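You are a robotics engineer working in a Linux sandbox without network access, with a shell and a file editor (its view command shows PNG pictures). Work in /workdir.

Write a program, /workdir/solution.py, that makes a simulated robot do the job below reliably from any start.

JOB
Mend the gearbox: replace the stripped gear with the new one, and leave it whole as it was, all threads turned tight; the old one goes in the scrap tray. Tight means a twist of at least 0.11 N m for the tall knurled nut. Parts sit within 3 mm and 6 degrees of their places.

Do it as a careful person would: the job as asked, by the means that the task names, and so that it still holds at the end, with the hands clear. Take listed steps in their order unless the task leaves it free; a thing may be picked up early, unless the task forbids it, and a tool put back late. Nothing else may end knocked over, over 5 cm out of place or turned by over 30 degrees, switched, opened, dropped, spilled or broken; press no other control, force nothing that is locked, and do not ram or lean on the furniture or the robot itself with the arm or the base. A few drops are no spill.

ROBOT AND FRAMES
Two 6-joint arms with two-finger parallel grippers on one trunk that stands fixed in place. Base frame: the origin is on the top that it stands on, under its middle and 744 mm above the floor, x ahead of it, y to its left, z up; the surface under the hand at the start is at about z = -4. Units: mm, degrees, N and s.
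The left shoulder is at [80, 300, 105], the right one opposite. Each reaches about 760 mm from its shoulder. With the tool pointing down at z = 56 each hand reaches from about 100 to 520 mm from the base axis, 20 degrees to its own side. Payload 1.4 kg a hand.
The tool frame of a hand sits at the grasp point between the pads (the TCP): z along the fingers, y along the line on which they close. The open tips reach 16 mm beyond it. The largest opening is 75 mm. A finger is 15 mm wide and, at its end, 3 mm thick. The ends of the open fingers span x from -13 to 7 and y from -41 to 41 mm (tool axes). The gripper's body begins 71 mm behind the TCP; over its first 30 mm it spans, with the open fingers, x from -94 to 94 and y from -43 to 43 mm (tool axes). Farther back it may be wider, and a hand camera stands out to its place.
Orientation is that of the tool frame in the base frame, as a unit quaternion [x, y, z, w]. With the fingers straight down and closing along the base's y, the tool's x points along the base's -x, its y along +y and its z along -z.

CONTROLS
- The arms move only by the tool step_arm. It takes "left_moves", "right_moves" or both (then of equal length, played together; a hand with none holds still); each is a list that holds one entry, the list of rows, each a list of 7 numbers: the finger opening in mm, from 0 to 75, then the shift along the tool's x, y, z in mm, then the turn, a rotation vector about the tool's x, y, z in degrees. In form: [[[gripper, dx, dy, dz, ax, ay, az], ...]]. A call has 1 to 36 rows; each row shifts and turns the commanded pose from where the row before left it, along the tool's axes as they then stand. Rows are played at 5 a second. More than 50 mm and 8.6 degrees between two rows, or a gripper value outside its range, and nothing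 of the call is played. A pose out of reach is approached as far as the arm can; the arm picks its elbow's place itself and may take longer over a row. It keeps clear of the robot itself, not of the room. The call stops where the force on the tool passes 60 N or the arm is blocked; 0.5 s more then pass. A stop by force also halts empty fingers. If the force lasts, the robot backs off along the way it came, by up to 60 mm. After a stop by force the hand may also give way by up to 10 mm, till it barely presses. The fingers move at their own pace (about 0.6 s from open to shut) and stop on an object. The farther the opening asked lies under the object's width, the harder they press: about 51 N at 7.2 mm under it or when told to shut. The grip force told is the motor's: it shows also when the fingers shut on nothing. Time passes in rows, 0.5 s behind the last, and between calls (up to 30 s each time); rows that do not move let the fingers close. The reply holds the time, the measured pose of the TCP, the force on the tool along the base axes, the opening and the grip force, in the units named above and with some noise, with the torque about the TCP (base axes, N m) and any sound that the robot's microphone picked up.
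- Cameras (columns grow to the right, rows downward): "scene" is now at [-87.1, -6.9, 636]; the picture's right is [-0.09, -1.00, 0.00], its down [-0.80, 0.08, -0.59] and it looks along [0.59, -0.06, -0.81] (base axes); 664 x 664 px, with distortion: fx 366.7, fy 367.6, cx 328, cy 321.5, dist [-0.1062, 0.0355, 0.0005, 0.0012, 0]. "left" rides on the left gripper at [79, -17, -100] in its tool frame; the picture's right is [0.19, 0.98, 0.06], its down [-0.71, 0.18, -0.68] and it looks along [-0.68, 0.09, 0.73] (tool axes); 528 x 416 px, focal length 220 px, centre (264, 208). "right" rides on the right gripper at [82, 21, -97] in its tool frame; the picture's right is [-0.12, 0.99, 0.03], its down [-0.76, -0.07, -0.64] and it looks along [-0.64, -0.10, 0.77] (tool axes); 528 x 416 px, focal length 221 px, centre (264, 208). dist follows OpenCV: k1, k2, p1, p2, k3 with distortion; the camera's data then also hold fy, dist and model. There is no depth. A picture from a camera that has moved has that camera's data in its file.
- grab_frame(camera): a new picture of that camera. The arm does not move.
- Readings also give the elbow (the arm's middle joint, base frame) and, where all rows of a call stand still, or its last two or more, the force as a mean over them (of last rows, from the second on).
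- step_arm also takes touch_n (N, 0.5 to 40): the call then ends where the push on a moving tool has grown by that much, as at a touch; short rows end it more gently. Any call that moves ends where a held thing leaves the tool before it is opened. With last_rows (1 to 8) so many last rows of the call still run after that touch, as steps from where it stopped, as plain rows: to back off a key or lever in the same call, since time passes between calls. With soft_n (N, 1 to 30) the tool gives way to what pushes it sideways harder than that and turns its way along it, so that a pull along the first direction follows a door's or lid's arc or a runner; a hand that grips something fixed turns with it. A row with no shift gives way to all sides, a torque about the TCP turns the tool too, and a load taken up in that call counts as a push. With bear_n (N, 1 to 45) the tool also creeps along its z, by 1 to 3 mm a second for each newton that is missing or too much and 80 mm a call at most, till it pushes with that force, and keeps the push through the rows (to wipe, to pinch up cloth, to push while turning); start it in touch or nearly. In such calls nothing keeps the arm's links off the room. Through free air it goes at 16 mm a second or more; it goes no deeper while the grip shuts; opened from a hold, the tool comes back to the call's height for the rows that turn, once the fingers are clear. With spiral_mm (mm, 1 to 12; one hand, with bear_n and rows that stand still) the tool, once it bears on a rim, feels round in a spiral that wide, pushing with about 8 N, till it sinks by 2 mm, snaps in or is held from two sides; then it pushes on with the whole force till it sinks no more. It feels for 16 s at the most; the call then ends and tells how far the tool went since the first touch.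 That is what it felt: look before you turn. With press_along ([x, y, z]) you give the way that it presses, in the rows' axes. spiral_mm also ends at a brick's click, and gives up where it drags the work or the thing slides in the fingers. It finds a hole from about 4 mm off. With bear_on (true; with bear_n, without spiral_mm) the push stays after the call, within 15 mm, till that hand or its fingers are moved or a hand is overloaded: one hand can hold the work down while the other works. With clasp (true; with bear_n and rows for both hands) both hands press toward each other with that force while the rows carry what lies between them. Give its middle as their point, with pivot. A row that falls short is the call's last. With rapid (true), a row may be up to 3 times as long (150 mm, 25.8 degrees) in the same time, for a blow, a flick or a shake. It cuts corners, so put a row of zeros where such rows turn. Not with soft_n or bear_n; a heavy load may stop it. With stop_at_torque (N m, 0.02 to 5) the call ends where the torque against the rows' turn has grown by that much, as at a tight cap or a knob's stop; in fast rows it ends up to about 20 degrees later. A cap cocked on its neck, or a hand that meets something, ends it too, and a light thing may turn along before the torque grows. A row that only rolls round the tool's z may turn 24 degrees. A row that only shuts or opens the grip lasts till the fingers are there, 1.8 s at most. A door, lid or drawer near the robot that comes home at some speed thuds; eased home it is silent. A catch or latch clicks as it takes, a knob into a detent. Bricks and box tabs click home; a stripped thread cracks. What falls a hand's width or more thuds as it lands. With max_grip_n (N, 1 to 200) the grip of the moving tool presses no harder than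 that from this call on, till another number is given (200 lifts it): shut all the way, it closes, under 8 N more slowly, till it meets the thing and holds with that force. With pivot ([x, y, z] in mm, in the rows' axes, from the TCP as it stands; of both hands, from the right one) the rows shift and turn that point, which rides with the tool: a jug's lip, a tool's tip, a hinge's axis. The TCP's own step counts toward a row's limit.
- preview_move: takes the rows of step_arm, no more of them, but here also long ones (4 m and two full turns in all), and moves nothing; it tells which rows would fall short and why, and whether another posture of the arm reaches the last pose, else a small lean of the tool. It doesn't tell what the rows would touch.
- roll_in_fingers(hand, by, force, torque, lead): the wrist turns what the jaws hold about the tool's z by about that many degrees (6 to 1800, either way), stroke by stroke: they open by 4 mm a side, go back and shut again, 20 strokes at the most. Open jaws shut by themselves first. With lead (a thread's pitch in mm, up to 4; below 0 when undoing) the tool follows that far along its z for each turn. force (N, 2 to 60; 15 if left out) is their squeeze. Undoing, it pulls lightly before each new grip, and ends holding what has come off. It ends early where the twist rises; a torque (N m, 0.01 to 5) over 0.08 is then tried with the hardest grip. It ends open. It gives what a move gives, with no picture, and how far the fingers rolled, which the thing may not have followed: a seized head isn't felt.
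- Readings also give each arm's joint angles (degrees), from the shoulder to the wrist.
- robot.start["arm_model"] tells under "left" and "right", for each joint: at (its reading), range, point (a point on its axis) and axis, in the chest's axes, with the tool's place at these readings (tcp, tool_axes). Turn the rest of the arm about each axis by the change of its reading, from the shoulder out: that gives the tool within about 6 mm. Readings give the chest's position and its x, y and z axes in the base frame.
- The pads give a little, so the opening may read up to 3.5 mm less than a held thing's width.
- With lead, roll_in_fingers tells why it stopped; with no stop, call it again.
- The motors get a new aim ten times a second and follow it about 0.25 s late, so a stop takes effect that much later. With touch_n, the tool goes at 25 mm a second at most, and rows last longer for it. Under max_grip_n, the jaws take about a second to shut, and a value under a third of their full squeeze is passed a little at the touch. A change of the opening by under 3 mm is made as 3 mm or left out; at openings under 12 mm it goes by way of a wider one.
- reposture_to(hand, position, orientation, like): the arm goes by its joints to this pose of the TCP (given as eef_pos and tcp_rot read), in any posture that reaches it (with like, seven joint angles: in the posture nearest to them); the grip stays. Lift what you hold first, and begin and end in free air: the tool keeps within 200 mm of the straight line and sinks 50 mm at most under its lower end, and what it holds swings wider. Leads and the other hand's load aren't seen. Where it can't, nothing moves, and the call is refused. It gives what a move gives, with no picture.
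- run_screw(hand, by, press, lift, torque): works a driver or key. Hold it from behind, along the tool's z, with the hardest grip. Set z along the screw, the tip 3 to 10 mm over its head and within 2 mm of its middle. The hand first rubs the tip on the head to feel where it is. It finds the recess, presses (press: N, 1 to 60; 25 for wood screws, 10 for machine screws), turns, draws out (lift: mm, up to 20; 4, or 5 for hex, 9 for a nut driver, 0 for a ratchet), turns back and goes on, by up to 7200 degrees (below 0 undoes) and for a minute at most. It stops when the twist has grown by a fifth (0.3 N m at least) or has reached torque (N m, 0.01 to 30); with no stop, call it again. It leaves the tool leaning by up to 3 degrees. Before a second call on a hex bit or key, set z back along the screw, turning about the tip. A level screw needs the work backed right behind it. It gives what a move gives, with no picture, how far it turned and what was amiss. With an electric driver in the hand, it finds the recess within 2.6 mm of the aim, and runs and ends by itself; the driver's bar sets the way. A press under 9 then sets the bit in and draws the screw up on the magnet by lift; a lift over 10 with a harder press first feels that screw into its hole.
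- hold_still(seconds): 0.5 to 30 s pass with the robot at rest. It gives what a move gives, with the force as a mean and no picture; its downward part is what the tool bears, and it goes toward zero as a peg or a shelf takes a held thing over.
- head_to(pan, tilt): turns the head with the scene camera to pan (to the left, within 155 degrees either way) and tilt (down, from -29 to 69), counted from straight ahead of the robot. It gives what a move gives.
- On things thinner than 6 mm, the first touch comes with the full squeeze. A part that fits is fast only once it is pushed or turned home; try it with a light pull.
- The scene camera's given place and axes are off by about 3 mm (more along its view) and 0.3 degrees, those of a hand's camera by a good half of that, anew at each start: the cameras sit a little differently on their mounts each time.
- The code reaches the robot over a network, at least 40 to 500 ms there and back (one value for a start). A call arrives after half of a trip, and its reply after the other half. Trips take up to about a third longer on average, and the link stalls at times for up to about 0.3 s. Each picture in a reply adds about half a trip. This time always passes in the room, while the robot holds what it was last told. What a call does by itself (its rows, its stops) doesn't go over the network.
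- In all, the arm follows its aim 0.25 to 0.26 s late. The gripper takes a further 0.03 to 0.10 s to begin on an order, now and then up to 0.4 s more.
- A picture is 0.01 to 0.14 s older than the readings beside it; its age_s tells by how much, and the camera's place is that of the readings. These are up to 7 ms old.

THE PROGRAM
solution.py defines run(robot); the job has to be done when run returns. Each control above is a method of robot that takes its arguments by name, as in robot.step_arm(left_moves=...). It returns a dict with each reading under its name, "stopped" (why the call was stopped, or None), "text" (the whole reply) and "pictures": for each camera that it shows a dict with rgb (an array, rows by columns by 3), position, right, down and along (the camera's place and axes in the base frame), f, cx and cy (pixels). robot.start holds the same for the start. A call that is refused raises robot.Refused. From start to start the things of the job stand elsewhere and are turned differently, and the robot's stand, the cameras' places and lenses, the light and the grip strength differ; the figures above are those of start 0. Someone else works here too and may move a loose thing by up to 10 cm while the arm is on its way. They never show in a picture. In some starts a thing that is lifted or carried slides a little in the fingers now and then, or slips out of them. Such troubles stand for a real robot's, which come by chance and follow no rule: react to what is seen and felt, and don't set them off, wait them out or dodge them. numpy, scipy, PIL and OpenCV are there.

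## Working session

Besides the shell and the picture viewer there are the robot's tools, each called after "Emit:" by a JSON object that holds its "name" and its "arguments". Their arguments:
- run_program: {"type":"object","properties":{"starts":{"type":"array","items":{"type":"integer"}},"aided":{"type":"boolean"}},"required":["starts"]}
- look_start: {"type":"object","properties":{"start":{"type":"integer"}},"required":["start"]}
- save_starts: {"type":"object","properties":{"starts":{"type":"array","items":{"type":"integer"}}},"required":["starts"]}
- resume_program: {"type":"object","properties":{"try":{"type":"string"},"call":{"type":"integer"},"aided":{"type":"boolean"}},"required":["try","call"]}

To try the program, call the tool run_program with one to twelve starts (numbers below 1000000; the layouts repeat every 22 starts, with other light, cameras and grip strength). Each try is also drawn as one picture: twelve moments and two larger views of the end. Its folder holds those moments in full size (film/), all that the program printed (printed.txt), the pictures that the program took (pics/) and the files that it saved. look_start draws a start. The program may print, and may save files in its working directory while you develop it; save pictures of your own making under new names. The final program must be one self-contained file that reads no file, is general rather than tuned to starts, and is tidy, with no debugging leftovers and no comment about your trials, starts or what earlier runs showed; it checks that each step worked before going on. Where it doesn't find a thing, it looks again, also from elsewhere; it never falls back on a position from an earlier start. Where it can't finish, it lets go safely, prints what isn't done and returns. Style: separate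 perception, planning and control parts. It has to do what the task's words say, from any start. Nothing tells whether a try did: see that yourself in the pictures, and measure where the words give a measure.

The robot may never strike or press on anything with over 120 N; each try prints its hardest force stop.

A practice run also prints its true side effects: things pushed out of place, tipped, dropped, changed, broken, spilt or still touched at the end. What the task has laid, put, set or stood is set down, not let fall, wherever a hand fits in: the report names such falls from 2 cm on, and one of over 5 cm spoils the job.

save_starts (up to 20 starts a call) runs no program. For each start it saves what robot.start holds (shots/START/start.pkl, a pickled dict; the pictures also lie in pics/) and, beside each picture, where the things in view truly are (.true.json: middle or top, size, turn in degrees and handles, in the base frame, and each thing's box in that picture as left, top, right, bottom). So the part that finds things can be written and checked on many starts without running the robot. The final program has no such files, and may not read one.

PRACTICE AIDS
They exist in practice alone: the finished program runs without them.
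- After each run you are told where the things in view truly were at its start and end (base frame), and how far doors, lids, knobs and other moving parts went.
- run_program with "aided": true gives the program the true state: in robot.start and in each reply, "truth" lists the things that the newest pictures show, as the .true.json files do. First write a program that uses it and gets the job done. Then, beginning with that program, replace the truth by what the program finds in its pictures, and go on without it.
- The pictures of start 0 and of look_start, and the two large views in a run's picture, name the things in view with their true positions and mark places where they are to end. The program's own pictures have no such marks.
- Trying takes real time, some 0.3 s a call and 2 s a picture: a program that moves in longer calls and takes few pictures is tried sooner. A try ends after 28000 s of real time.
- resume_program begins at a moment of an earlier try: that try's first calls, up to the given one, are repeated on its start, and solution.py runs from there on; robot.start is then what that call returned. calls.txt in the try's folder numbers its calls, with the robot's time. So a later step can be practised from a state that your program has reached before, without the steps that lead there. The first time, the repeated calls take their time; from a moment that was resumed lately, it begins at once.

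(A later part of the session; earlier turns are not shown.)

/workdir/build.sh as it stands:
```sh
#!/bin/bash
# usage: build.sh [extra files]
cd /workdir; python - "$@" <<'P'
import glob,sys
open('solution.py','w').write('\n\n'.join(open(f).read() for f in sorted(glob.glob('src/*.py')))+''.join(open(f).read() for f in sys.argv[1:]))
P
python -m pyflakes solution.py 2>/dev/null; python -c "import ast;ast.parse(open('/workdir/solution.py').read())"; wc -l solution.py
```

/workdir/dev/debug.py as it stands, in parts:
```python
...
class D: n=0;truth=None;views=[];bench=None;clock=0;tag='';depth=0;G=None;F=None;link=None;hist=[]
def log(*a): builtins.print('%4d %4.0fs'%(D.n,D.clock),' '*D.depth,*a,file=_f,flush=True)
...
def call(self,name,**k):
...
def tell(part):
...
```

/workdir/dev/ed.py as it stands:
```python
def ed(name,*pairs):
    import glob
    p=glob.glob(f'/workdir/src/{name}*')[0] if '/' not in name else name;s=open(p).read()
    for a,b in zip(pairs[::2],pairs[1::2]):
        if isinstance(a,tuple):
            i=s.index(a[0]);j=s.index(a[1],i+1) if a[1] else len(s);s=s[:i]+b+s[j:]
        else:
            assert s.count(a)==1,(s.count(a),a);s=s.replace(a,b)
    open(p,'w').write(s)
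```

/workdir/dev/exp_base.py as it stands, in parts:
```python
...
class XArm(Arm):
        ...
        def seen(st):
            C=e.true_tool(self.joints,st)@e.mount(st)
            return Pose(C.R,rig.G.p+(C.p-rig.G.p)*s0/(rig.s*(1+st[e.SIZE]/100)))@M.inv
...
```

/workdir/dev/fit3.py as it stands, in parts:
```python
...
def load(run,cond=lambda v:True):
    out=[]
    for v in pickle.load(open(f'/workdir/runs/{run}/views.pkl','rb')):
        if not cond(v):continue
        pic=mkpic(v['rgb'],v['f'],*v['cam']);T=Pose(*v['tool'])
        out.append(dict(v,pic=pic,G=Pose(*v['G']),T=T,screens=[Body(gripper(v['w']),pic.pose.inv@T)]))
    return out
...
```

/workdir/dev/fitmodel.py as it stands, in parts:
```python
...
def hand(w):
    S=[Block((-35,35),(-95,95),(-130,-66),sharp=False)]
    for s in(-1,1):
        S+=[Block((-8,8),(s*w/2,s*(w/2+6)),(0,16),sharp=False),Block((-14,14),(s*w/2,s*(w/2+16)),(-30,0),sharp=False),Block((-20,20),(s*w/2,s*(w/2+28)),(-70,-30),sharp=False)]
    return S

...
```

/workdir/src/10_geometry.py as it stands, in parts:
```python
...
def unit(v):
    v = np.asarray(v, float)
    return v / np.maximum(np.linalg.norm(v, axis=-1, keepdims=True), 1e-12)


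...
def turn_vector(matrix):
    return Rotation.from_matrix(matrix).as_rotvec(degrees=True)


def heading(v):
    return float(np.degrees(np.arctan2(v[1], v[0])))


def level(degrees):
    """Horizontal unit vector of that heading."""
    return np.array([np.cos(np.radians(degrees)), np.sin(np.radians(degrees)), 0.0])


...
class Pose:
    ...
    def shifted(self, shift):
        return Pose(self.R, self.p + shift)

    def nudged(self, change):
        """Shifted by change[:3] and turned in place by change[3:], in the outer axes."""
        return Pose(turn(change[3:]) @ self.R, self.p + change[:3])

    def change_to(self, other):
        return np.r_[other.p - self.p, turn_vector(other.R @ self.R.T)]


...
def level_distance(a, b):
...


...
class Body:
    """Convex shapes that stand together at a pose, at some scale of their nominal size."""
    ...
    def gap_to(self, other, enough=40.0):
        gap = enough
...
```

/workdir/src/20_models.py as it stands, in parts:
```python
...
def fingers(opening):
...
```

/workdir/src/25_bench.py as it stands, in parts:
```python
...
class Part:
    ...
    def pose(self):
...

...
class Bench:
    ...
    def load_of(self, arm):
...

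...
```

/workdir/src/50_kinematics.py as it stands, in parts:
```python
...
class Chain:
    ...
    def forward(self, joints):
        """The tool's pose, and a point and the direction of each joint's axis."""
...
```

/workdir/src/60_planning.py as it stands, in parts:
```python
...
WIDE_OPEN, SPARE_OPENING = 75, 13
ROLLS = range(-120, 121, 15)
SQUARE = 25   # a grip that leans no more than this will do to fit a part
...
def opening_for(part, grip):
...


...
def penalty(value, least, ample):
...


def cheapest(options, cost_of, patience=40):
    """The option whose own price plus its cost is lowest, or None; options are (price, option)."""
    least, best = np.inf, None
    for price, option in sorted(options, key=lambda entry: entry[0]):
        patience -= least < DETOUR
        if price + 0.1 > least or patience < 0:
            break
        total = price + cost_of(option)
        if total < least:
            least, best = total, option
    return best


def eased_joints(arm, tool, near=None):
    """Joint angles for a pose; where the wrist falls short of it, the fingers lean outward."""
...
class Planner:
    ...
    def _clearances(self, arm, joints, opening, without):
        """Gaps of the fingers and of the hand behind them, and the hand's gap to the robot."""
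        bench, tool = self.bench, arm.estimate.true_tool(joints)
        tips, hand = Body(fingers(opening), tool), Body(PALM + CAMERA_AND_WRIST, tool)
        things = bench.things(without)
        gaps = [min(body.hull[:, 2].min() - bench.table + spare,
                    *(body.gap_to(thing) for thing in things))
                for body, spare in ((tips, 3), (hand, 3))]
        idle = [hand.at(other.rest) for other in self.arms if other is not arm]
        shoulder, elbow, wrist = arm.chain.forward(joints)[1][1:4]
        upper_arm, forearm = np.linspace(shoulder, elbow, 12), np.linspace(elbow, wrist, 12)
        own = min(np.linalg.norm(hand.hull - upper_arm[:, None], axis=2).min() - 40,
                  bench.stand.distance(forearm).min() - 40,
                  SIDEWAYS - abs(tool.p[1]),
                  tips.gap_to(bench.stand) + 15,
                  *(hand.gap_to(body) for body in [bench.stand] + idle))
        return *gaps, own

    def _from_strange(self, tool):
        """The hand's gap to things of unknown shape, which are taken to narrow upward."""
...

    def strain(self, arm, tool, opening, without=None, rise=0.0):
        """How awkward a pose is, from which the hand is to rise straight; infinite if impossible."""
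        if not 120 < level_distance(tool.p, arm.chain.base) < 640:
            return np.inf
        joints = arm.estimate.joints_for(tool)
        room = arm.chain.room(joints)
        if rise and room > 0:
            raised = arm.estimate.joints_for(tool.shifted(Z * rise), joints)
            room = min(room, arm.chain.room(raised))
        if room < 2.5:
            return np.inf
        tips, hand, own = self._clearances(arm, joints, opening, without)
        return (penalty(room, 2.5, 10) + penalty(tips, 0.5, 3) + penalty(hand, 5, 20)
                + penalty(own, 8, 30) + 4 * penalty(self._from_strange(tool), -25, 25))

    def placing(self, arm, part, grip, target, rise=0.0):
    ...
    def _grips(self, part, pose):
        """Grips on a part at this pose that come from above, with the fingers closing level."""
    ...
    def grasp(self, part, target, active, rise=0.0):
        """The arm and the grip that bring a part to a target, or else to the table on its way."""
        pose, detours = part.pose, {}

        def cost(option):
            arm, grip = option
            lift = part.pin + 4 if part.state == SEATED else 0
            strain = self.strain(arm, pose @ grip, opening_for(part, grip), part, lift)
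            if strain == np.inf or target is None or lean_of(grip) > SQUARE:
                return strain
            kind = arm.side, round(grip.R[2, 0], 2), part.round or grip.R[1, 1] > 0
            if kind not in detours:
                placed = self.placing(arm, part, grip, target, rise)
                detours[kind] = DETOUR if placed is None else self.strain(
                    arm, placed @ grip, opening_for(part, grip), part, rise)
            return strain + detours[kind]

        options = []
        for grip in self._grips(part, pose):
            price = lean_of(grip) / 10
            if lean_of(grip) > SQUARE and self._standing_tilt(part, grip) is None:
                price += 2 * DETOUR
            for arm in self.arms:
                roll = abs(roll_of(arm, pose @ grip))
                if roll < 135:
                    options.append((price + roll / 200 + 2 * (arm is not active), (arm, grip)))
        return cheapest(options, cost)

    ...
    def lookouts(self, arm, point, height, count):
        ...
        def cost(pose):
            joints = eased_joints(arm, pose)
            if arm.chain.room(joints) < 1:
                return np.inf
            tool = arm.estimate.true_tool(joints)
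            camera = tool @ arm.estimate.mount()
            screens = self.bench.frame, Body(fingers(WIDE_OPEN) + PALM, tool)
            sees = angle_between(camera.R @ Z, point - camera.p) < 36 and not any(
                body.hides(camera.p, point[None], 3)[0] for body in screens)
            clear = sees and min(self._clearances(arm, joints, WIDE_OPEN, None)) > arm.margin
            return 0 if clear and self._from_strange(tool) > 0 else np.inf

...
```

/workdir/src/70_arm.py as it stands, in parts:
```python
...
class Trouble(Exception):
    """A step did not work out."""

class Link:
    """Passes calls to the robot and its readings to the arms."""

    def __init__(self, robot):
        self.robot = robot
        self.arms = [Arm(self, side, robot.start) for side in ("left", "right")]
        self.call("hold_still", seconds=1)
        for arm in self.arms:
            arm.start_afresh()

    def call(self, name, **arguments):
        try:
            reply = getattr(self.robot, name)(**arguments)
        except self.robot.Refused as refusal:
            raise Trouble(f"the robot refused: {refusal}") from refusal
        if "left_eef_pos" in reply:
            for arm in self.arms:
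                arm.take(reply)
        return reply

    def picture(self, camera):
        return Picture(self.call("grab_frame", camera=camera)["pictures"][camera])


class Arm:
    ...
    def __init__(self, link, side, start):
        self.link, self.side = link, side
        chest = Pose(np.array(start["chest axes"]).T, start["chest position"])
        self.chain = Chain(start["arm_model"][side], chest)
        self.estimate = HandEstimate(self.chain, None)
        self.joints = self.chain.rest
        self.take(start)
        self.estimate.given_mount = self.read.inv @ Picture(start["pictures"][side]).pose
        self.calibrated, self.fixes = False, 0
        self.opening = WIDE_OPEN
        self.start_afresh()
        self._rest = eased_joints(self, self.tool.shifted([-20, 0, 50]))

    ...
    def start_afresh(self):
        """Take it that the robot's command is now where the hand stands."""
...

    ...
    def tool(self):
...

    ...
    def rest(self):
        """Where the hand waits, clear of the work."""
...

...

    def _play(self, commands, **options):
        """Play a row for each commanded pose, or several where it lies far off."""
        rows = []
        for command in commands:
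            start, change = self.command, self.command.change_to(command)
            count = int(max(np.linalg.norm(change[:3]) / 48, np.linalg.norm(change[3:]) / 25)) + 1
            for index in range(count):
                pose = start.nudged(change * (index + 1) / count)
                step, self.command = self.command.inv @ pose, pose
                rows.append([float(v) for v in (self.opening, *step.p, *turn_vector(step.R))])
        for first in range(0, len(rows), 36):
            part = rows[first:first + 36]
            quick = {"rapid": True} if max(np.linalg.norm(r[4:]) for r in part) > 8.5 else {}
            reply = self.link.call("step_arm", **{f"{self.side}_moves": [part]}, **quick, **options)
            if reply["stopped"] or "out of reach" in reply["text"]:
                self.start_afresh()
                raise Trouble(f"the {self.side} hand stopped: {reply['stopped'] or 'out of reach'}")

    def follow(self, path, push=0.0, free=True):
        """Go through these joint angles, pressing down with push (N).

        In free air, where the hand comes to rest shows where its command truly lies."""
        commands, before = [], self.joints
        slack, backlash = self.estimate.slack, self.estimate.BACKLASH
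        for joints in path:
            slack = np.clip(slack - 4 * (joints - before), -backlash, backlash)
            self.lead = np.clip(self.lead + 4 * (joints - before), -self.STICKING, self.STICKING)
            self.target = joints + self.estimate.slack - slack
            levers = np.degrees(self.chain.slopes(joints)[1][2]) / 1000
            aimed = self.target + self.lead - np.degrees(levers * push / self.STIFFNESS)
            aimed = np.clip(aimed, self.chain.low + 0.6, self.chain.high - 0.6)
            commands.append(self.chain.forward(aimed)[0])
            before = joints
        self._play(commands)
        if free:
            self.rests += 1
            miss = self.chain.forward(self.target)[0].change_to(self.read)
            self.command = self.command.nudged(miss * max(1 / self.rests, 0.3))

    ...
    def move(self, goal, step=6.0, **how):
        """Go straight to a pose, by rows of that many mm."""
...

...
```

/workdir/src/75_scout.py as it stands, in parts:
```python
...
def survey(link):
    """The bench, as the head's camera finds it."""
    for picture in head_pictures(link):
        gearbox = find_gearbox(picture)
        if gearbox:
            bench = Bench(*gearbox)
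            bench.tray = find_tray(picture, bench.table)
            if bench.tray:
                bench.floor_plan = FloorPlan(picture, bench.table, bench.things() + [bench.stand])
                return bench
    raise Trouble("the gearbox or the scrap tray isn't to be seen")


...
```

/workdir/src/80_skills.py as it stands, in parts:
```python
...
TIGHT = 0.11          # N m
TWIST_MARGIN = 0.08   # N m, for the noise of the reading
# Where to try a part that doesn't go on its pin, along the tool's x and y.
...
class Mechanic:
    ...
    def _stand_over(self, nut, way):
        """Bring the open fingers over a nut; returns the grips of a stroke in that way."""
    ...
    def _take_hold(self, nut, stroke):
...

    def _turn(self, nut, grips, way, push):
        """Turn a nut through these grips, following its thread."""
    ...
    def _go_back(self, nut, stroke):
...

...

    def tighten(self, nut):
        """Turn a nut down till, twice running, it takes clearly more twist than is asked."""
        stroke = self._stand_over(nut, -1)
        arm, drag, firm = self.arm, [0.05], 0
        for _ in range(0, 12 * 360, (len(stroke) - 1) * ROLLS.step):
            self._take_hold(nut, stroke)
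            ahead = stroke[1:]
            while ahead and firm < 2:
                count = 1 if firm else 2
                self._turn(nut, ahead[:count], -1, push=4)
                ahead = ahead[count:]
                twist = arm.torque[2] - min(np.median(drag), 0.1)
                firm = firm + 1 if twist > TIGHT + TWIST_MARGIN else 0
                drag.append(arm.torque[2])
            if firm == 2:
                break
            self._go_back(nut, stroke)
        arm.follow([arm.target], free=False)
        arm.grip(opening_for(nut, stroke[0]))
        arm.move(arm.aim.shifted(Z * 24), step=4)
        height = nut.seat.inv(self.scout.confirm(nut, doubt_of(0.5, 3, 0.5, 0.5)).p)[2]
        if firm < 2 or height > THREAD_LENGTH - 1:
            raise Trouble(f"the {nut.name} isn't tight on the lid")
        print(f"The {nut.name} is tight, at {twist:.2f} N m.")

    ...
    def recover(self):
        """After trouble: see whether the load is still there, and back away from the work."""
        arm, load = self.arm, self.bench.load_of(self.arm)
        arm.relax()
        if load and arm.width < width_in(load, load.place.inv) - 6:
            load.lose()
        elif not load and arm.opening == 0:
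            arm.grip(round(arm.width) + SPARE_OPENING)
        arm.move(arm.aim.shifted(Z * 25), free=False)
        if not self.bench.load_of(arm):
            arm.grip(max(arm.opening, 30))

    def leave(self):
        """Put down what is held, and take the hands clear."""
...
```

View /workdir/runs/014_start30/film.png

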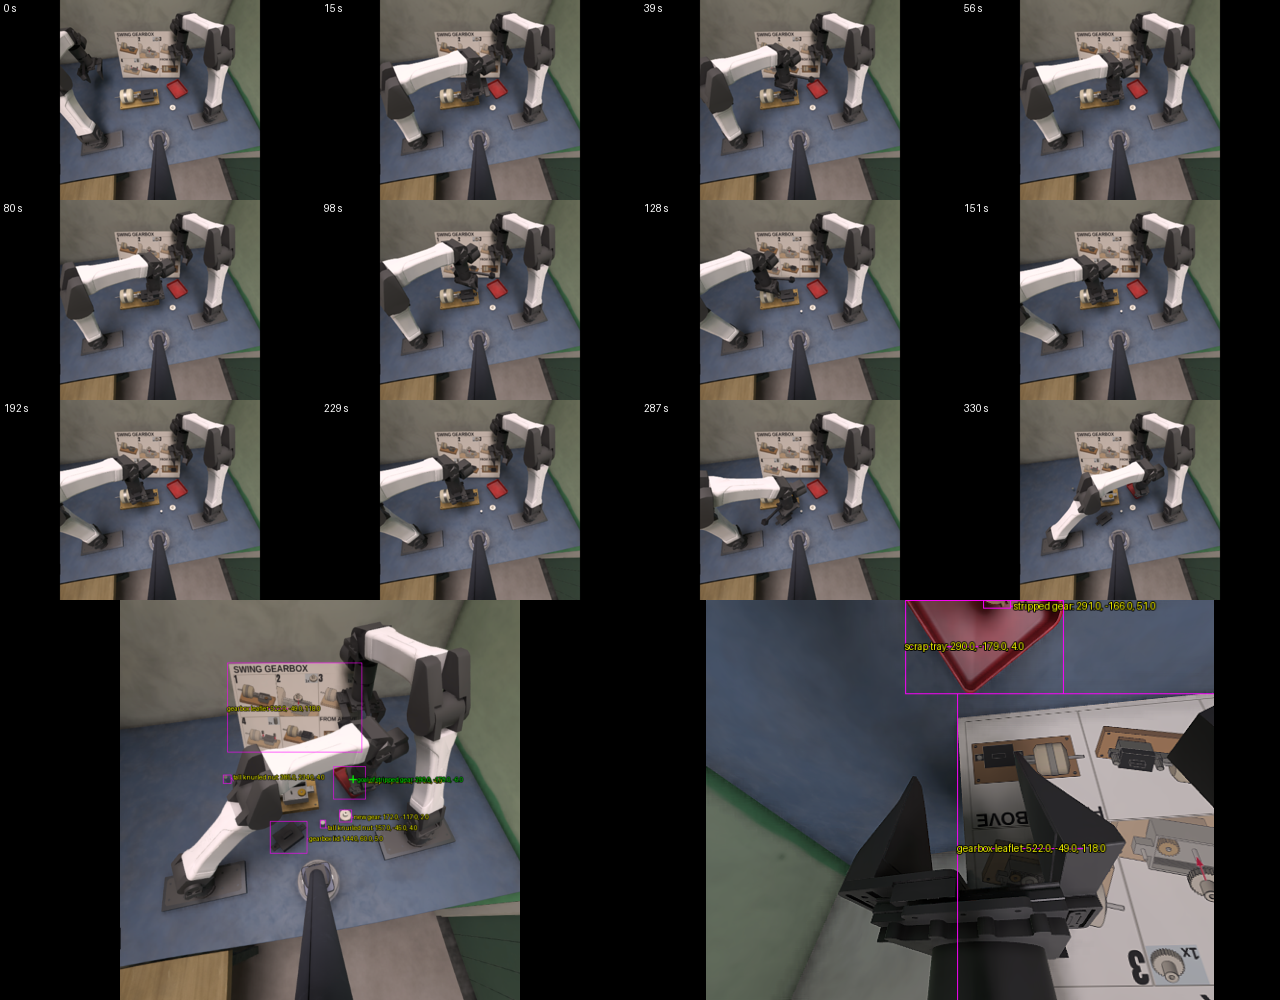

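```bash
cd /workdir/dev; python - <<'E'
from ed import ed
ed('70',
'''class Link:''','''class OutOfReach(Trouble):
    """The robot kept an arm from going where it was told."""


class Link:''',
"self.tool.shifted([-20, 0, 50]))","self.tool.shifted([-80, 0, 110]))",
('    def _play(self','    def follow('),
'''    def _row(self, start, end):
        step = start.inv @ end
        return [float(value) for value in (self.opening, *step.p, *turn_vector(step.R))]

    def admits(self, tool):
        """Whether the robot, which keeps clear of its own body, lets the hand work at a pose."""
        if level_distance(tool.p, self.chain.base) > 220:
            return True
        inward = level(heading(self.chain.base - tool.p)) - Z
        path = np.linspace(self.target, eased_joints(self, tool.shifted(3 * inward)), 7)
        poses = [self.command] + [self.chain.forward(joints)[0] for joints in path[1:]]
        rows = list(map(self._row, poses, poses[1:]))
        text = self.link.call("preview_move", **{f"{self.side}_moves": [rows]})["text"]
        return f"{len(rows)} (" not in text or "robot's body" not in text

    def _play(self, commands, **options):
        """Play a row for each commanded pose, or several where it lies far off."""
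        poses = [self.command]
        for command in commands:
            start, change = poses[-1], poses[-1].change_to(command)
            count = int(max(np.linalg.norm(change[:3]) / 48, np.linalg.norm(change[3:]) / 25)) + 1
            poses += [start.nudged(change * (k + 1) / count) for k in range(count)]
        rows, self.command = list(map(self._row, poses, poses[1:])), poses[-1]
        for first in range(0, len(rows), 36):
            part = rows[first:first + 36]
            quick = {"rapid": True} if max(np.linalg.norm(r[4:]) for r in part) > 8.5 else {}
            reply = self.link.call("step_arm", **{f"{self.side}_moves": [part]}, **quick, **options)
            if reply["stopped"]:
                self.start_afresh()
                raise Trouble(f"the {self.side} hand stopped: {reply['stopped']}")
            if "out of reach" in reply["text"]:
                self.start_afresh()
                raise OutOfReach(f"the {self.side} hand fell short of its aim")

''')
ed('75',
'''    """The bench, as the head's camera finds it."""
''','''    """The bench, as the head's camera finds it with the hands out of the way."""
    for arm in link.arms:
        arm.move(arm.rest, step=16)
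''')
ed('60',
"ROLLS = range(-120, 121, 15)","ROLLS = range(-119, 120, 17)  # out of step with the knurls, over which the twist ripples",
"        idle = [hand.at(other.rest) for other in self.arms if other is not arm]\n",
"""        idle = next(Body(fingers(WIDE_OPEN) + hand.shapes, other.rest)
                    for other in self.arms if other is not arm)
""",
"""                  *(hand.gap_to(body) for body in [bench.stand] + idle))""",
"""                  hand.gap_to(bench.stand),
                  hand.gap_to(idle, 70) - 30)""",
"""        return (penalty(room, 2.5, 10) + penalty(tips, 0.5, 3) + penalty(hand, 5, 20)
                + penalty(own, 8, 30) + 4 * penalty(self._from_strange(tool), -25, 25))
""","""        strain = (penalty(room, 2.5, 10) + penalty(tips, 0.5, 3) + penalty(hand, 5, 20)
                  + penalty(own, 8, 30) + 4 * penalty(self._from_strange(tool), -25, 25))
        return strain if strain < np.inf and arm.admits(tool) else np.inf
""",
"""            return 0 if clear and self._from_strange(tool) > 0 else np.inf""",
"""            return 0 if clear and self._from_strange(tool) > 0 and arm.admits(tool) else np.inf""",
"""        options = []
        for grip in self._grips(part, pose):""","""        options = []
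        unfit = {arm: 2 * (arm is not active) + stretch(arm, pose.p) + stretch(arm, (target or pose).p)
                 for arm in self.arms}
        for grip in self._grips(part, pose):""",
"price + roll / 200 + 2 * (arm is not active), (arm, grip)","price + roll / 200 + unfit[arm], (arm, grip)",
'''def cheapest(''','''def stretch(arm, point):
    """The price of working far out, where an arm is less sure."""
    return np.clip((level_distance(point, arm.chain.base) - 440) / 20, 0, 5)


def cheapest(''')
ed('80',
"TWIST_MARGIN = 0.08 ","TWIST_MARGIN = 0.06 ",
('    def tighten(self','        arm.follow([arm.target], free=False)\n        arm.grip(opening_for(nut, stroke[0]))\n        arm.move(arm.aim'),
'''    def tighten(self, nut):
        """Turn a nut down till it has taken clearly more twist than is asked, three times over."""
        stroke = self._stand_over(nut, -1)
        arm, drag, firm = self.arm, [0.05], []
        for _ in range(0, 12 * 360, (len(stroke) - 1) * ROLLS.step):
            self._take_hold(nut, stroke)
            ahead = stroke[1:]
            while ahead and len(firm) < 3:
                self._turn(nut, ahead[:2], -1, push=4)
                ahead = ahead[2:]
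                twist = arm.torque[2] - min(np.median(drag), 0.08)
                drag.append(arm.torque[2])
                if twist > TIGHT + TWIST_MARGIN:
                    firm.append(twist)
            if len(firm) == 3:
                break
            self._go_back(nut, stroke)
''',
"if firm < 2 or height","if len(firm) < 3 or height",
"at {twist:.2f} N m","at {np.median(firm):.2f} N m",
"""        arm.move(arm.aim.shifted(Z * 25), free=False)
""","""        try:
            arm.move(arm.aim.shifted(Z * 25), free=False)
        except OutOfReach:
            arm.move(arm.aim.shifted(30 * unit(arm.rest.p - arm.aim.p)), free=False)
""")
E
cd ..; ./build.sh dev/debug.py
```

```text
2224 solution.py
```

Emit:
{"name": "run_program", "arguments": {"starts": [32,24,30,28,26,23], "aided": true}}

```text
start 32: the program ran to its end; ended at 818 s after 573 calls; force stops 0; side effects: none; picture: runs/017_start32/film.png
truly, at the start (base frame, mm): new gear middle [17.0, 136.0, 9.0], turned 69.0 degrees; gearbox lid middle [252.0, 134.0, 76.0], turned -85.0 degrees; tall knurled nut middle [248.0, 178.0, 79.0], turned -85.0 degrees; tall knurled nut middle [255.0, 89.0, 80.0], turned 108.0 degrees; scrap top [326.0, -26.0, 2.0], turned -100.0 degrees; gearbox leaflet middle [575.0, 90.0, 136.0], turned -87.0 degrees; scrap tray middle [326.0, -26.0, 12.0], turned -100.0 degrees
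truly, at the end (base frame, mm): gearbox lid middle [251.0, 134.0, 76.0], turned -85.0 degrees; tall knurled nut middle [248.0, 178.0, 79.0], turned -39.0 degrees; tall knurled nut middle [255.0, 89.0, 79.0], turned -40.0 degrees; stripped gear middle [328.0, -26.0, 13.0], turned -100.0 degrees; scrap top [326.0, -26.0, 2.0], turned -100.0 degrees; scrap tray middle [326.0, -26.0, 12.0], turned -100.0 degrees; gearbox leaflet middle [575.0, 90.0, 136.0], turned -87.0 degrees
The inner nut is tight, at 0.45 N m.
The outer nut is tight, at 0.62 N m.
The gearbox is mended.

start 24: the program ran to its end; ended at 1124 s after 734 calls; force stops 0; side effects: none; picture: runs/017_start24/film.png
truly, at the start (base frame, mm): new gear middle [136.0, -21.0, 2.0], turned -174.0 degrees; gearbox lid middle [228.0, 48.0, 72.0], turned -85.0 degrees; tall knurled nut middle [225.0, 94.0, 75.0], turned -85.0 degrees; tall knurled nut middle [232.0, 1.0, 75.0], turned -85.0 degrees; scrap top [335.0, -157.0, -5.0], turned -85.0 degrees; scrap tray middle [335.0, -157.0, 4.0], turned -85.0 degrees; gearbox leaflet middle [513.0, 88.0, 130.0], turned -92.0 degrees
truly, at the end (base frame, mm): gearbox lid middle [229.0, 47.0, 72.0], turned -86.0 degrees; tall knurled nut middle [225.0, 94.0, 75.0], turned -149.0 degrees; tall knurled nut middle [232.0, 1.0, 75.0], turned -168.0 degrees; stripped gear middle [335.0, -157.0, 6.0], turned -176.0 degrees; scrap top [335.0, -157.0, -5.0], turned -85.0 degrees; scrap tray middle [335.0, -157.0, 4.0], turned -85.0 degrees; gearbox leaflet middle [513.0, 88.0, 130.0], turned -92.0 degrees
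The inner nut is tight, at 0.61 N m.
The outer nut is tight, at 0.49 N m.
The gearbox is mended.

start 30: the program ran to its end; ended at 849 s after 688 calls; force stops 0; side effects: none; picture: runs/017_start30/film.png
truly, at the start (base frame, mm): new gear middle [172.0, -117.0, 2.0], turned -82.0 degrees; gearbox lid middle [255.0, 15.0, 72.0], turned -94.0 degrees; tall knurled nut middle [258.0, 62.0, 75.0], turned -94.0 degrees; tall knurled nut middle [251.0, -31.0, 76.0], turned -153.0 degrees; scrap top [290.0, -179.0, -6.0], turned 18.0 degrees; scrap tray middle [290.0, -179.0, 4.0], turned 18.0 degrees; gearbox leaflet middle [522.0, -49.0, 118.0], turned -103.0 degrees
truly, at the end (base frame, mm): new gear middle [253.0, 26.0, 58.0], turned -15.0 degrees; gearbox lid middle [255.0, 15.0, 72.0], turned -94.0 degrees; tall knurled nut middle [258.0, 62.0, 75.0], turned -10.0 degrees; tall knurled nut middle [251.0, -31.0, 75.0], turned 169.0 degrees; stripped gear middle [292.0, -180.0, 6.0], turned 158.0 degrees; scrap top [290.0, -179.0, -6.0], turned 18.0 degrees; scrap tray middle [290.0, -179.0, 4.0], turned 18.0 degrees; gearbox leaflet middle [522.0, -49.0, 118.0], turned -103.0 degrees
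The inner nut is tight, at 0.30 N m.
The outer nut is tight, at 0.27 N m.
The gearbox is mended.

start 28: the program ran to its end; ended at 908 s after 568 calls; force stops 0; side effects: none; picture: runs/017_start28/film.png
truly, at the start (base frame, mm): new gear middle [240.0, -34.0, 8.0], turned 72.0 degrees; gearbox lid middle [321.0, 46.0, 77.0], turned -87.0 degrees; tall knurled nut middle [319.0, 92.0, 80.0], turned -87.0 degrees; tall knurled nut middle [323.0, 0.0, 80.0], turned 19.0 degrees; scrap top [427.0, -179.0, 0.0], turned -93.0 degrees; scrap tray middle [427.0, -179.0, 9.0], turned -93.0 degrees; gearbox leaflet middle [577.0, 192.0, 131.0], turned -91.0 degrees
truly, at the end (base frame, mm): gearbox lid middle [320.0, 47.0, 77.0], turned -87.0 degrees; tall knurled nut middle [319.0, 92.0, 80.0], turned -112.0 degrees; tall knurled nut middle [323.0, 0.0, 80.0], turned -161.0 degrees; stripped gear middle [426.0, -181.0, 12.0], turned -93.0 degrees; scrap top [427.0, -179.0, 0.0], turned -93.0 degrees; scrap tray middle [427.0, -179.0, 9.0], turned -93.0 degrees; gearbox leaflet middle [577.0, 192.0, 131.0], turned -91.0 degrees
The inner nut is tight, at 0.21 N m.
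The outer nut is tight, at 0.22 N m.
The gearbox is mended.

start 26: the program ran to its end; ended at 855 s after 688 calls; force stops 0; side effects: none; picture: runs/017_start26/film.png
truly, at the start (base frame, mm): new gear middle [217.0, 112.0, 6.0], turned 177.0 degrees; gearbox lid middle [289.0, 142.0, 78.0], turned -87.0 degrees; tall knurled nut middle [287.0, 189.0, 82.0], turned 153.0 degrees; tall knurled nut middle [292.0, 94.0, 82.0], turned 94.0 degrees; scrap top [369.0, 4.0, -2.0], turned -163.0 degrees; gearbox leaflet middle [589.0, 135.0, 125.0], turned -88.0 degrees; scrap tray middle [369.0, 4.0, 8.0], turned -163.0 degrees
truly, at the end (base frame, mm): gearbox lid middle [289.0, 142.0, 77.0], turned -87.0 degrees; tall knurled nut middle [287.0, 189.0, 80.0], turned 12.0 degrees; tall knurled nut middle [292.0, 94.0, 80.0], turned -145.0 degrees; stripped gear middle [369.0, 3.0, 10.0], turned -103.0 degrees; scrap top [369.0, 4.0, -2.0], turned -163.0 degrees; gearbox leaflet middle [589.0, 135.0, 125.0], turned -88.0 degrees; scrap tray middle [369.0, 4.0, 8.0], turned -163.0 degrees
The inner nut is tight, at 0.22 N m.
The outer nut is tight, at 0.28 N m.
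The gearbox is mended.

start 23: the program ran to its end; ended at 1138 s after 689 calls; force stops 0; side effects: none; picture: runs/017_start23/film.png
truly, at the start (base frame, mm): new gear middle [214.0, -42.0, 9.0], turned 79.0 degrees; gearbox lid middle [325.0, 55.0, 80.0], turned -91.0 degrees; tall knurled nut middle [326.0, 102.0, 84.0], turned 52.0 degrees; tall knurled nut middle [324.0, 7.0, 84.0], turned 138.0 degrees; scrap top [380.0, -131.0, 1.0], turned -148.0 degrees; scrap tray middle [380.0, -131.0, 10.0], turned -148.0 degrees; gearbox leaflet middle [586.0, 149.0, 123.0], turned -93.0 degrees
truly, at the end (base frame, mm): gearbox lid middle [325.0, 55.0, 80.0], turned -91.0 degrees; tall knurled nut middle [326.0, 102.0, 83.0], turned -105.0 degrees; tall knurled nut middle [324.0, 7.0, 83.0], turned 78.0 degrees; stripped gear middle [381.0, -134.0, 13.0], turned 132.0 degrees; scrap top [380.0, -131.0, 1.0], turned -148.0 degrees; scrap tray middle [380.0, -131.0, 10.0], turned -148.0 degrees; gearbox leaflet middle [586.0, 149.0, 123.0], turned -93.0 degrees
The inner nut is tight, at 0.32 N m.
The outer nut is tight, at 0.19 N m.
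The gearbox is mended.
```

```bash
cd /workdir; (git init -q . 2>/dev/null; git add src dev/*.py build.sh 2>/dev/null; git -c user.name=a -c user.email=a@b commit -qm "v17" ) 2>&1 | tail -1; mkdir -p bak && cp -r src bak/src17; cat > dev/faults.py <<'E'


# ---------------- fault injection ----------------
import os
_follow=Arm.follow
class FI: rng=None;plan=None;seen=[]
def follow(self,path,**k):
    b=D.bench;load=b and b.load_of(self)
    if load and len(path)>4 and D.tag.split()[0] in('park','fit','scrap') and k=={}:
        if FI.rng is None:
            FI.rng=np.random.default_rng(int(abs(self.link.robot.start['left_ft_force'][0]*1000+self.link.robot.start['left_eef_pos'][0]*10)))
            FI.plan=set(FI.rng.choice(8,2,replace=False));log('FAULT plan',FI.plan,os.getcwd())
        key=(load.name,b.old_gear.state==SEATED or load is b.old_gear)
        if key not in FI.seen:
            FI.seen.append(key)
            if len(FI.seen)-1 in FI.plan:
                n=1+int(FI.rng.uniform()**1.5*(len(path)-1))
                _follow(self,path[:n],free=False);log('FAULT drop',tell(load),n,len(path))
                self.grip(round(self.width)+12);self.grip(0);self.start_afresh()
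                self.link.call('grab_frame',camera='scene');log('FAULT now',tell(load))
                raise Trouble('the held thing left the tool')
    return _follow(self,path,**k)
Arm.follow=follow
E
./build.sh dev/debug.py dev/faults.py
```

```text
bash: line 191: git: command not found
2247 solution.py
```

Emit:
{"name": "run_program", "arguments": {"starts": [6,8,9,11,16,17,18,25,29,34], "aided": true}}

```text
start 6: the program ran to its end; ended at 930 s after 658 calls; force stops 0; side effects: none; picture: runs/018_start6/film.png
truly, at the start (base frame, mm): new gear middle [240.0, -34.0, 8.0], turned 72.0 degrees; gearbox lid middle [321.0, 46.0, 77.0], turned -87.0 degrees; tall knurled nut middle [319.0, 92.0, 80.0], turned -87.0 degrees; tall knurled nut middle [323.0, 0.0, 80.0], turned 19.0 degrees; scrap top [427.0, -179.0, 0.0], turned -93.0 degrees; scrap tray middle [427.0, -179.0, 9.0], turned -93.0 degrees; gearbox leaflet middle [577.0, 192.0, 131.0], turned -91.0 degrees
truly, at the end (base frame, mm): gearbox lid middle [321.0, 47.0, 77.0], turned -87.0 degrees; tall knurled nut middle [319.0, 92.0, 80.0], turned -175.0 degrees; tall knurled nut middle [323.0, 0.0, 80.0], turned -140.0 degrees; stripped gear middle [428.0, -182.0, 12.0], turned -46.0 degrees; scrap top [427.0, -179.0, 0.0], turned -93.0 degrees; scrap tray middle [427.0, -179.0, 9.0], turned -93.0 degrees; gearbox leaflet middle [577.0, 192.0, 131.0], turned -91.0 degrees
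Trouble: the held thing left the tool.
Trouble: the held thing left the tool.
The inner nut is tight, at 0.54 N m.
The outer nut is tight, at 0.64 N m.
The gearbox is mended.

start 8: the program ran to its end; ended at 445 s after 348 calls; force stops 0; side effects: sg gear is still touched; picture: runs/018_start8/film.png
truly, at the start (base frame, mm): new gear middle [172.0, -117.0, 2.0], turned -82.0 degrees; gearbox lid middle [255.0, 15.0, 72.0], turned -94.0 degrees; tall knurled nut middle [258.0, 62.0, 75.0], turned -94.0 degrees; tall knurled nut middle [251.0, -31.0, 76.0], turned -153.0 degrees; scrap top [290.0, -179.0, -6.0], turned 18.0 degrees; scrap tray middle [290.0, -179.0, 4.0], turned 18.0 degrees; gearbox leaflet middle [522.0, -49.0, 118.0], turned -103.0 degrees
truly, at the end (base frame, mm): new gear middle [92.0, -81.0, 10.0], turned -75.0 degrees; gearbox lid middle [255.0, 15.0, 72.0], turned -94.0 degrees; tall knurled nut middle [258.0, 62.0, 75.0], turned -94.0 degrees; tall knurled nut middle [248.0, -63.0, -2.0], turned 42.0 degrees; scrap tray middle [290.0, -179.0, 4.0], turned 18.0 degrees; gearbox leaflet middle [522.0, -49.0, 118.0], turned -103.0 degrees
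Trouble: the held thing left the tool.
Trouble: the outer nut didn't meet the ground where it should.
Trouble: the outer nut didn't meet the ground where it should.
Trouble: the outer nut didn't meet the ground where it should.
Trouble: the outer nut didn't meet the ground where it should.
Trouble: the outer nut didn't meet the ground where it should.
Trouble: the outer nut didn't meet the ground where it should.
Trouble: the outer nut didn't meet the ground where it should.
Trouble: the outer nut didn't meet the ground where it should.
Trouble: the outer nut didn't meet the ground where it should.
Trouble: the outer nut didn't meet the ground where it should.
Trouble: the outer nut didn't meet the ground where it should.
Not done: take off the outer nut, take off the inner nut, take off the lid, scrap the stripped gear, fit the new gear, fit the lid, screw on the inner nut, screw on the outer nut, take the hands clear.

start 9: the program ran to its end; ended at 615 s after 365 calls; force stops 0; side effects: none; picture: runs/018_start9/film.png
truly, at the start (base frame, mm): new gear middle [225.0, -4.0, 8.0], turned 69.0 degrees; gearbox lid middle [310.0, 70.0, 75.0], turned -96.0 degrees; tall knurled nut middle [315.0, 115.0, 78.0], turned 63.0 degrees; tall knurled nut middle [305.0, 25.0, 78.0], turned -96.0 degrees; scrap top [339.0, -98.0, 0.0], turned 87.0 degrees; scrap tray middle [339.0, -98.0, 10.0], turned 87.0 degrees; gearbox leaflet middle [567.0, 15.0, 134.0], turned -92.0 degrees
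truly, at the end (base frame, mm): new gear middle [229.0, -3.0, 8.0], turned 69.0 degrees; gearbox lid middle [186.0, 100.0, 10.0], turned -66.0 degrees; tall knurled nut middle [311.0, 309.0, 10.0], turned 131.0 degrees; tall knurled nut middle [169.0, -37.0, 10.0], turned -144.0 degrees; stripped gear middle [89.0, -47.0, 8.0], turned 53.0 degrees; scrap top [339.0, -98.0, 0.0], turned 87.0 degrees; scrap tray middle [339.0, -98.0, 10.0], turned 87.0 degrees; gearbox leaflet middle [567.0, 15.0, 134.0], turned -92.0 degrees
Trouble: the held thing left the tool.
Trouble: no hand gets at the stripped gear.
Trouble: no hand gets at the stripped gear.
Trouble: no hand gets at the stripped gear.
Trouble: no hand gets at the stripped gear.
Trouble: no hand gets at the stripped gear.
Not done: scrap the stripped gear, fit the new gear, fit the lid, screw on the inner nut, screw on the outer nut.

start 11: the program ran to its end; ended at 626 s after 472 calls; force stops 0; side effects: sg gear is still touched; picture: runs/018_start11/film.png
truly, at the start (base frame, mm): new gear middle [209.0, 88.0, 10.0], turned 0.0 degrees; gearbox lid middle [332.0, 87.0, 79.0], turned -94.0 degrees; tall knurled nut middle [335.0, 134.0, 82.0], turned -94.0 degrees; tall knurled nut middle [329.0, 41.0, 84.0], turned 109.0 degrees; scrap top [330.0, -128.0, 2.0], turned -133.0 degrees; scrap tray middle [330.0, -128.0, 12.0], turned -133.0 degrees; gearbox leaflet middle [604.0, -26.0, 135.0], turned -88.0 degrees
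truly, at the end (base frame, mm): new gear middle [109.0, 54.0, 17.0], turned 47.0 degrees; gearbox lid middle [332.0, 87.0, 79.0], turned -94.0 degrees; tall knurled nut middle [140.0, 86.0, 6.0], turned 65.0 degrees; scrap top [330.0, -128.0, 2.0], turned -133.0 degrees; scrap tray middle [330.0, -128.0, 12.0], turned -133.0 degrees; gearbox leaflet middle [604.0, -26.0, 135.0], turned -88.0 degrees
Trouble: the held thing left the tool.
Trouble: the outer nut doesn't stay upright.
Trouble: the outer nut didn't meet the ground where it should.
Trouble: the outer nut didn't meet the ground where it should.
Trouble: the outer nut didn't meet the ground where it should.
Trouble: the outer nut didn't meet the ground where it should.
Trouble: the outer nut didn't meet the ground where it should.
Trouble: the outer nut didn't meet the ground where it should.
Trouble: the outer nut didn't meet the ground where it should.
Trouble: the outer nut didn't meet the ground where it should.
Trouble: the outer nut didn't meet the ground where it should.
Trouble: the outer nut didn't meet the ground where it should.
Not done: take off the outer nut, take off the inner nut, take off the lid, scrap the stripped gear, fit the new gear, fit the lid, screw on the inner nut, screw on the outer nut, take the hands clear.

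start 16: the program ran to its end; ended at 502 s after 278 calls; force stops 0; side effects: none; picture: runs/018_start16/film.png
truly, at the start (base frame, mm): new gear middle [180.0, 75.0, 6.0], turned -126.0 degrees; gearbox lid middle [267.0, 126.0, 78.0], turned -85.0 degrees; tall knurled nut middle [262.0, 174.0, 81.0], turned 38.0 degrees; tall knurled nut middle [271.0, 79.0, 81.0], turned -85.0 degrees; scrap top [272.0, -48.0, -2.0], turned -98.0 degrees; gearbox leaflet middle [537.0, 199.0, 118.0], turned -93.0 degrees; scrap tray middle [272.0, -48.0, 8.0], turned -98.0 degrees
truly, at the end (base frame, mm): new gear middle [180.0, 75.0, 6.0], turned -126.0 degrees; gearbox lid middle [267.0, 126.0, 78.0], turned -85.0 degrees; tall knurled nut middle [371.0, 187.0, 2.0], turned 141.0 degrees; tall knurled nut middle [396.0, 85.0, 8.0], turned -7.0 degrees; scrap top [272.0, -48.0, -2.0], turned -98.0 degrees; gearbox leaflet middle [537.0, 199.0, 118.0], turned -93.0 degrees; scrap tray middle [272.0, -48.0, 8.0], turned -98.0 degrees
Trouble: the held thing left the tool.
Trouble: no hand gets at the inner nut.
Trouble: no hand gets at the inner nut.
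Trouble: no hand gets at the inner nut.
Trouble: no hand gets at the inner nut.
Trouble: no hand gets at the inner nut.
Not done: take off the inner nut, take off the lid, scrap the stripped gear, fit the new gear, fit the lid, screw on the inner nut, screw on the outer nut.

start 17: the program ran to its end; ended at 282 s after 183 calls; force stops 0; side effects: sg nut is still touched; sg gear is still touched; picture: runs/018_start17/film.png
truly, at the start (base frame, mm): new gear middle [172.0, -29.0, 4.0], turned 65.0 degrees; gearbox lid middle [304.0, 128.0, 73.0], turned -84.0 degrees; tall knurled nut middle [299.0, 175.0, 76.0], turned -84.0 degrees; tall knurled nut middle [309.0, 82.0, 76.0], turned -84.0 degrees; scrap top [387.0, -30.0, -4.0], turned 65.0 degrees; gearbox leaflet middle [602.0, 166.0, 126.0], turned -91.0 degrees; scrap tray middle [387.0, -30.0, 6.0], turned 65.0 degrees
truly, at the end (base frame, mm): new gear middle [169.0, -23.0, 4.0], turned 65.0 degrees; gearbox lid middle [304.0, 128.0, 73.0], turned -84.0 degrees; tall knurled nut middle [276.0, 12.0, 17.0], turned 144.0 degrees; scrap top [387.0, -30.0, -4.0], turned 65.0 degrees; scrap tray middle [387.0, -30.0, 6.0], turned 65.0 degrees; gearbox leaflet middle [602.0, 166.0, 126.0], turned -91.0 degrees
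Trouble: the held thing left the tool.
Trouble: the outer nut didn't meet the ground where it should.
Trouble: the outer nut didn't meet the ground where it should.
Trouble: the outer nut didn't meet the ground where it should.
Trouble: the outer nut didn't meet the ground where it should.
Trouble: the outer nut didn't meet the ground where it should.
Trouble: the outer nut didn't meet the ground where it should.
Trouble: the outer nut didn't meet the ground where it should.
Trouble: the outer nut didn't meet the ground where it should.
Trouble: the outer nut didn't meet the ground where it should.
Trouble: the outer nut didn't meet the ground where it should.
Trouble: the outer nut didn't meet the ground where it should.
Not done: take off the outer nut, take off the inner nut, take off the lid, scrap the stripped gear, fit the new gear, fit the lid, screw on the inner nut, screw on the outer nut, take the hands clear.

start 18: the program ran to its end; ended at 1404 s after 884 calls; force stops 0; side effects: none; picture: runs/018_start18/film.png
truly, at the start (base frame, mm): new gear middle [187.0, 34.0, 9.0], turned -142.0 degrees; gearbox lid middle [300.0, 90.0, 76.0], turned -93.0 degrees; tall knurled nut middle [302.0, 135.0, 81.0], turned 176.0 degrees; tall knurled nut middle [297.0, 45.0, 81.0], turned -135.0 degrees; scrap top [286.0, -58.0, 2.0], turned -94.0 degrees; scrap tray middle [286.0, -58.0, 12.0], turned -94.0 degrees; gearbox leaflet middle [545.0, 36.0, 133.0], turned -108.0 degrees
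truly, at the end (base frame, mm): gearbox lid middle [299.0, 91.0, 76.0], turned -94.0 degrees; tall knurled nut middle [302.0, 135.0, 79.0], turned 135.0 degrees; tall knurled nut middle [284.0, 17.0, 5.0], turned -91.0 degrees; stripped gear middle [289.0, -57.0, 13.0], turned 3.0 degrees; scrap top [286.0, -58.0, 2.0], turned -94.0 degrees; scrap tray middle [286.0, -58.0, 12.0], turned -94.0 degrees; gearbox leaflet middle [545.0, 36.0, 133.0], turned -108.0 degrees
Trouble: the held thing left the tool.
The inner nut is tight, at 0.56 N m.
Trouble: the held thing left the tool.
Trouble: no hand gets at the outer nut.
Trouble: no hand gets at the outer nut.
Trouble: no hand gets at the outer nut.
Trouble: no hand gets at the outer nut.
Trouble: no hand gets at the outer nut.
Not done: screw on the outer nut.

start 25: the program ran to its end; ended at 961 s after 656 calls; force stops 0; side effects: none; picture: runs/018_start25/film.png
truly, at the start (base frame, mm): new gear middle [88.0, -98.0, 4.0], turned -69.0 degrees; gearbox lid middle [301.0, 47.0, 74.0], turned -83.0 degrees; tall knurled nut middle [295.0, 93.0, 76.0], turned -83.0 degrees; tall knurled nut middle [306.0, 1.0, 76.0], turned -83.0 degrees; scrap top [388.0, -82.0, -4.0], turned -11.0 degrees; gearbox leaflet middle [526.0, 232.0, 125.0], turned -87.0 degrees; scrap tray middle [388.0, -82.0, 6.0], turned -11.0 degrees
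truly, at the end (base frame, mm): gearbox lid middle [300.0, 46.0, 74.0], turned -83.0 degrees; tall knurled nut middle [295.0, 93.0, 76.0], turned -95.0 degrees; tall knurled nut middle [306.0, 1.0, 76.0], turned 143.0 degrees; stripped gear middle [387.0, -84.0, 8.0], turned 160.0 degrees; scrap top [388.0, -82.0, -4.0], turned -11.0 degrees; gearbox leaflet middle [526.0, 232.0, 125.0], turned -87.0 degrees; scrap tray middle [388.0, -82.0, 6.0], turned -11.0 degrees
Trouble: the held thing left the tool.
Trouble: the held thing left the tool.
The inner nut is tight, at 0.22 N m.
The outer nut is tight, at 0.25 N m.
The gearbox is mended.

start 29: the program ran to its end; ended at 2092 s after 1409 calls; force stops 0; side effects: none; picture: runs/018_start29/film.png
truly, at the start (base frame, mm): new gear middle [367.0, 88.0, 5.0], turned 80.0 degrees; gearbox lid middle [269.0, 116.0, 76.0], turned -91.0 degrees; tall knurled nut middle [270.0, 163.0, 79.0], turned -91.0 degrees; tall knurled nut middle [267.0, 68.0, 79.0], turned -91.0 degrees; scrap top [369.0, -94.0, -3.0], turned -91.0 degrees; scrap tray middle [369.0, -94.0, 6.0], turned -91.0 degrees; gearbox leaflet middle [557.0, 73.0, 127.0], turned -98.0 degrees
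truly, at the end (base frame, mm): gearbox lid middle [268.0, 115.0, 76.0], turned -91.0 degrees; tall knurled nut middle [270.0, 163.0, 79.0], turned 164.0 degrees; tall knurled nut middle [176.0, -41.0, 1.0], turned -91.0 degrees; stripped gear middle [375.0, -96.0, 8.0], turned 10.0 degrees; scrap top [369.0, -94.0, -3.0], turned -91.0 degrees; scrap tray middle [369.0, -94.0, 6.0], turned -91.0 degrees; gearbox leaflet middle [557.0, 73.0, 127.0], turned -98.0 degrees
Trouble: the held thing left the tool.
The inner nut is tight, at 0.74 N m.
Trouble: the held thing left the tool.
Trouble: no hand gets at the outer nut.
Trouble: the left hand fell short of its aim.
Trouble: no grip on the outer nut brings it to its place.
Trouble: no grip on the outer nut brings it to its place.
Trouble: no grip on the outer nut brings it to its place.
Not done: screw on the outer nut.

start 34: the program ran to its end; ended at 984 s after 765 calls; force stops 0; side effects: none; picture: runs/018_start34/film.png
truly, at the start (base frame, mm): new gear middle [155.0, -85.0, 7.0], turned -167.0 degrees; gearbox lid middle [321.0, 111.0, 75.0], turned -89.0 degrees; tall knurled nut middle [320.0, 157.0, 78.0], turned -89.0 degrees; tall knurled nut middle [321.0, 66.0, 78.0], turned 13.0 degrees; scrap top [418.0, -108.0, -1.0], turned -88.0 degrees; scrap tray middle [418.0, -108.0, 9.0], turned -88.0 degrees; gearbox leaflet middle [601.0, 163.0, 122.0], turned -84.0 degrees
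truly, at the end (base frame, mm): gearbox lid middle [320.0, 112.0, 75.0], turned -89.0 degrees; tall knurled nut middle [320.0, 157.0, 78.0], turned -146.0 degrees; tall knurled nut middle [321.0, 66.0, 78.0], turned -156.0 degrees; stripped gear middle [418.0, -103.0, 11.0], turned -58.0 degrees; scrap top [418.0, -108.0, -1.0], turned -88.0 degrees; scrap tray middle [418.0, -108.0, 9.0], turned -88.0 degrees; gearbox leaflet middle [601.0, 163.0, 122.0], turned -84.0 degrees
Trouble: the held thing left the tool.
The inner nut is tight, at 0.21 N m.
Trouble: the held thing left the tool.
The outer nut is tight, at 0.26 N m.
The gearbox is mended.
```

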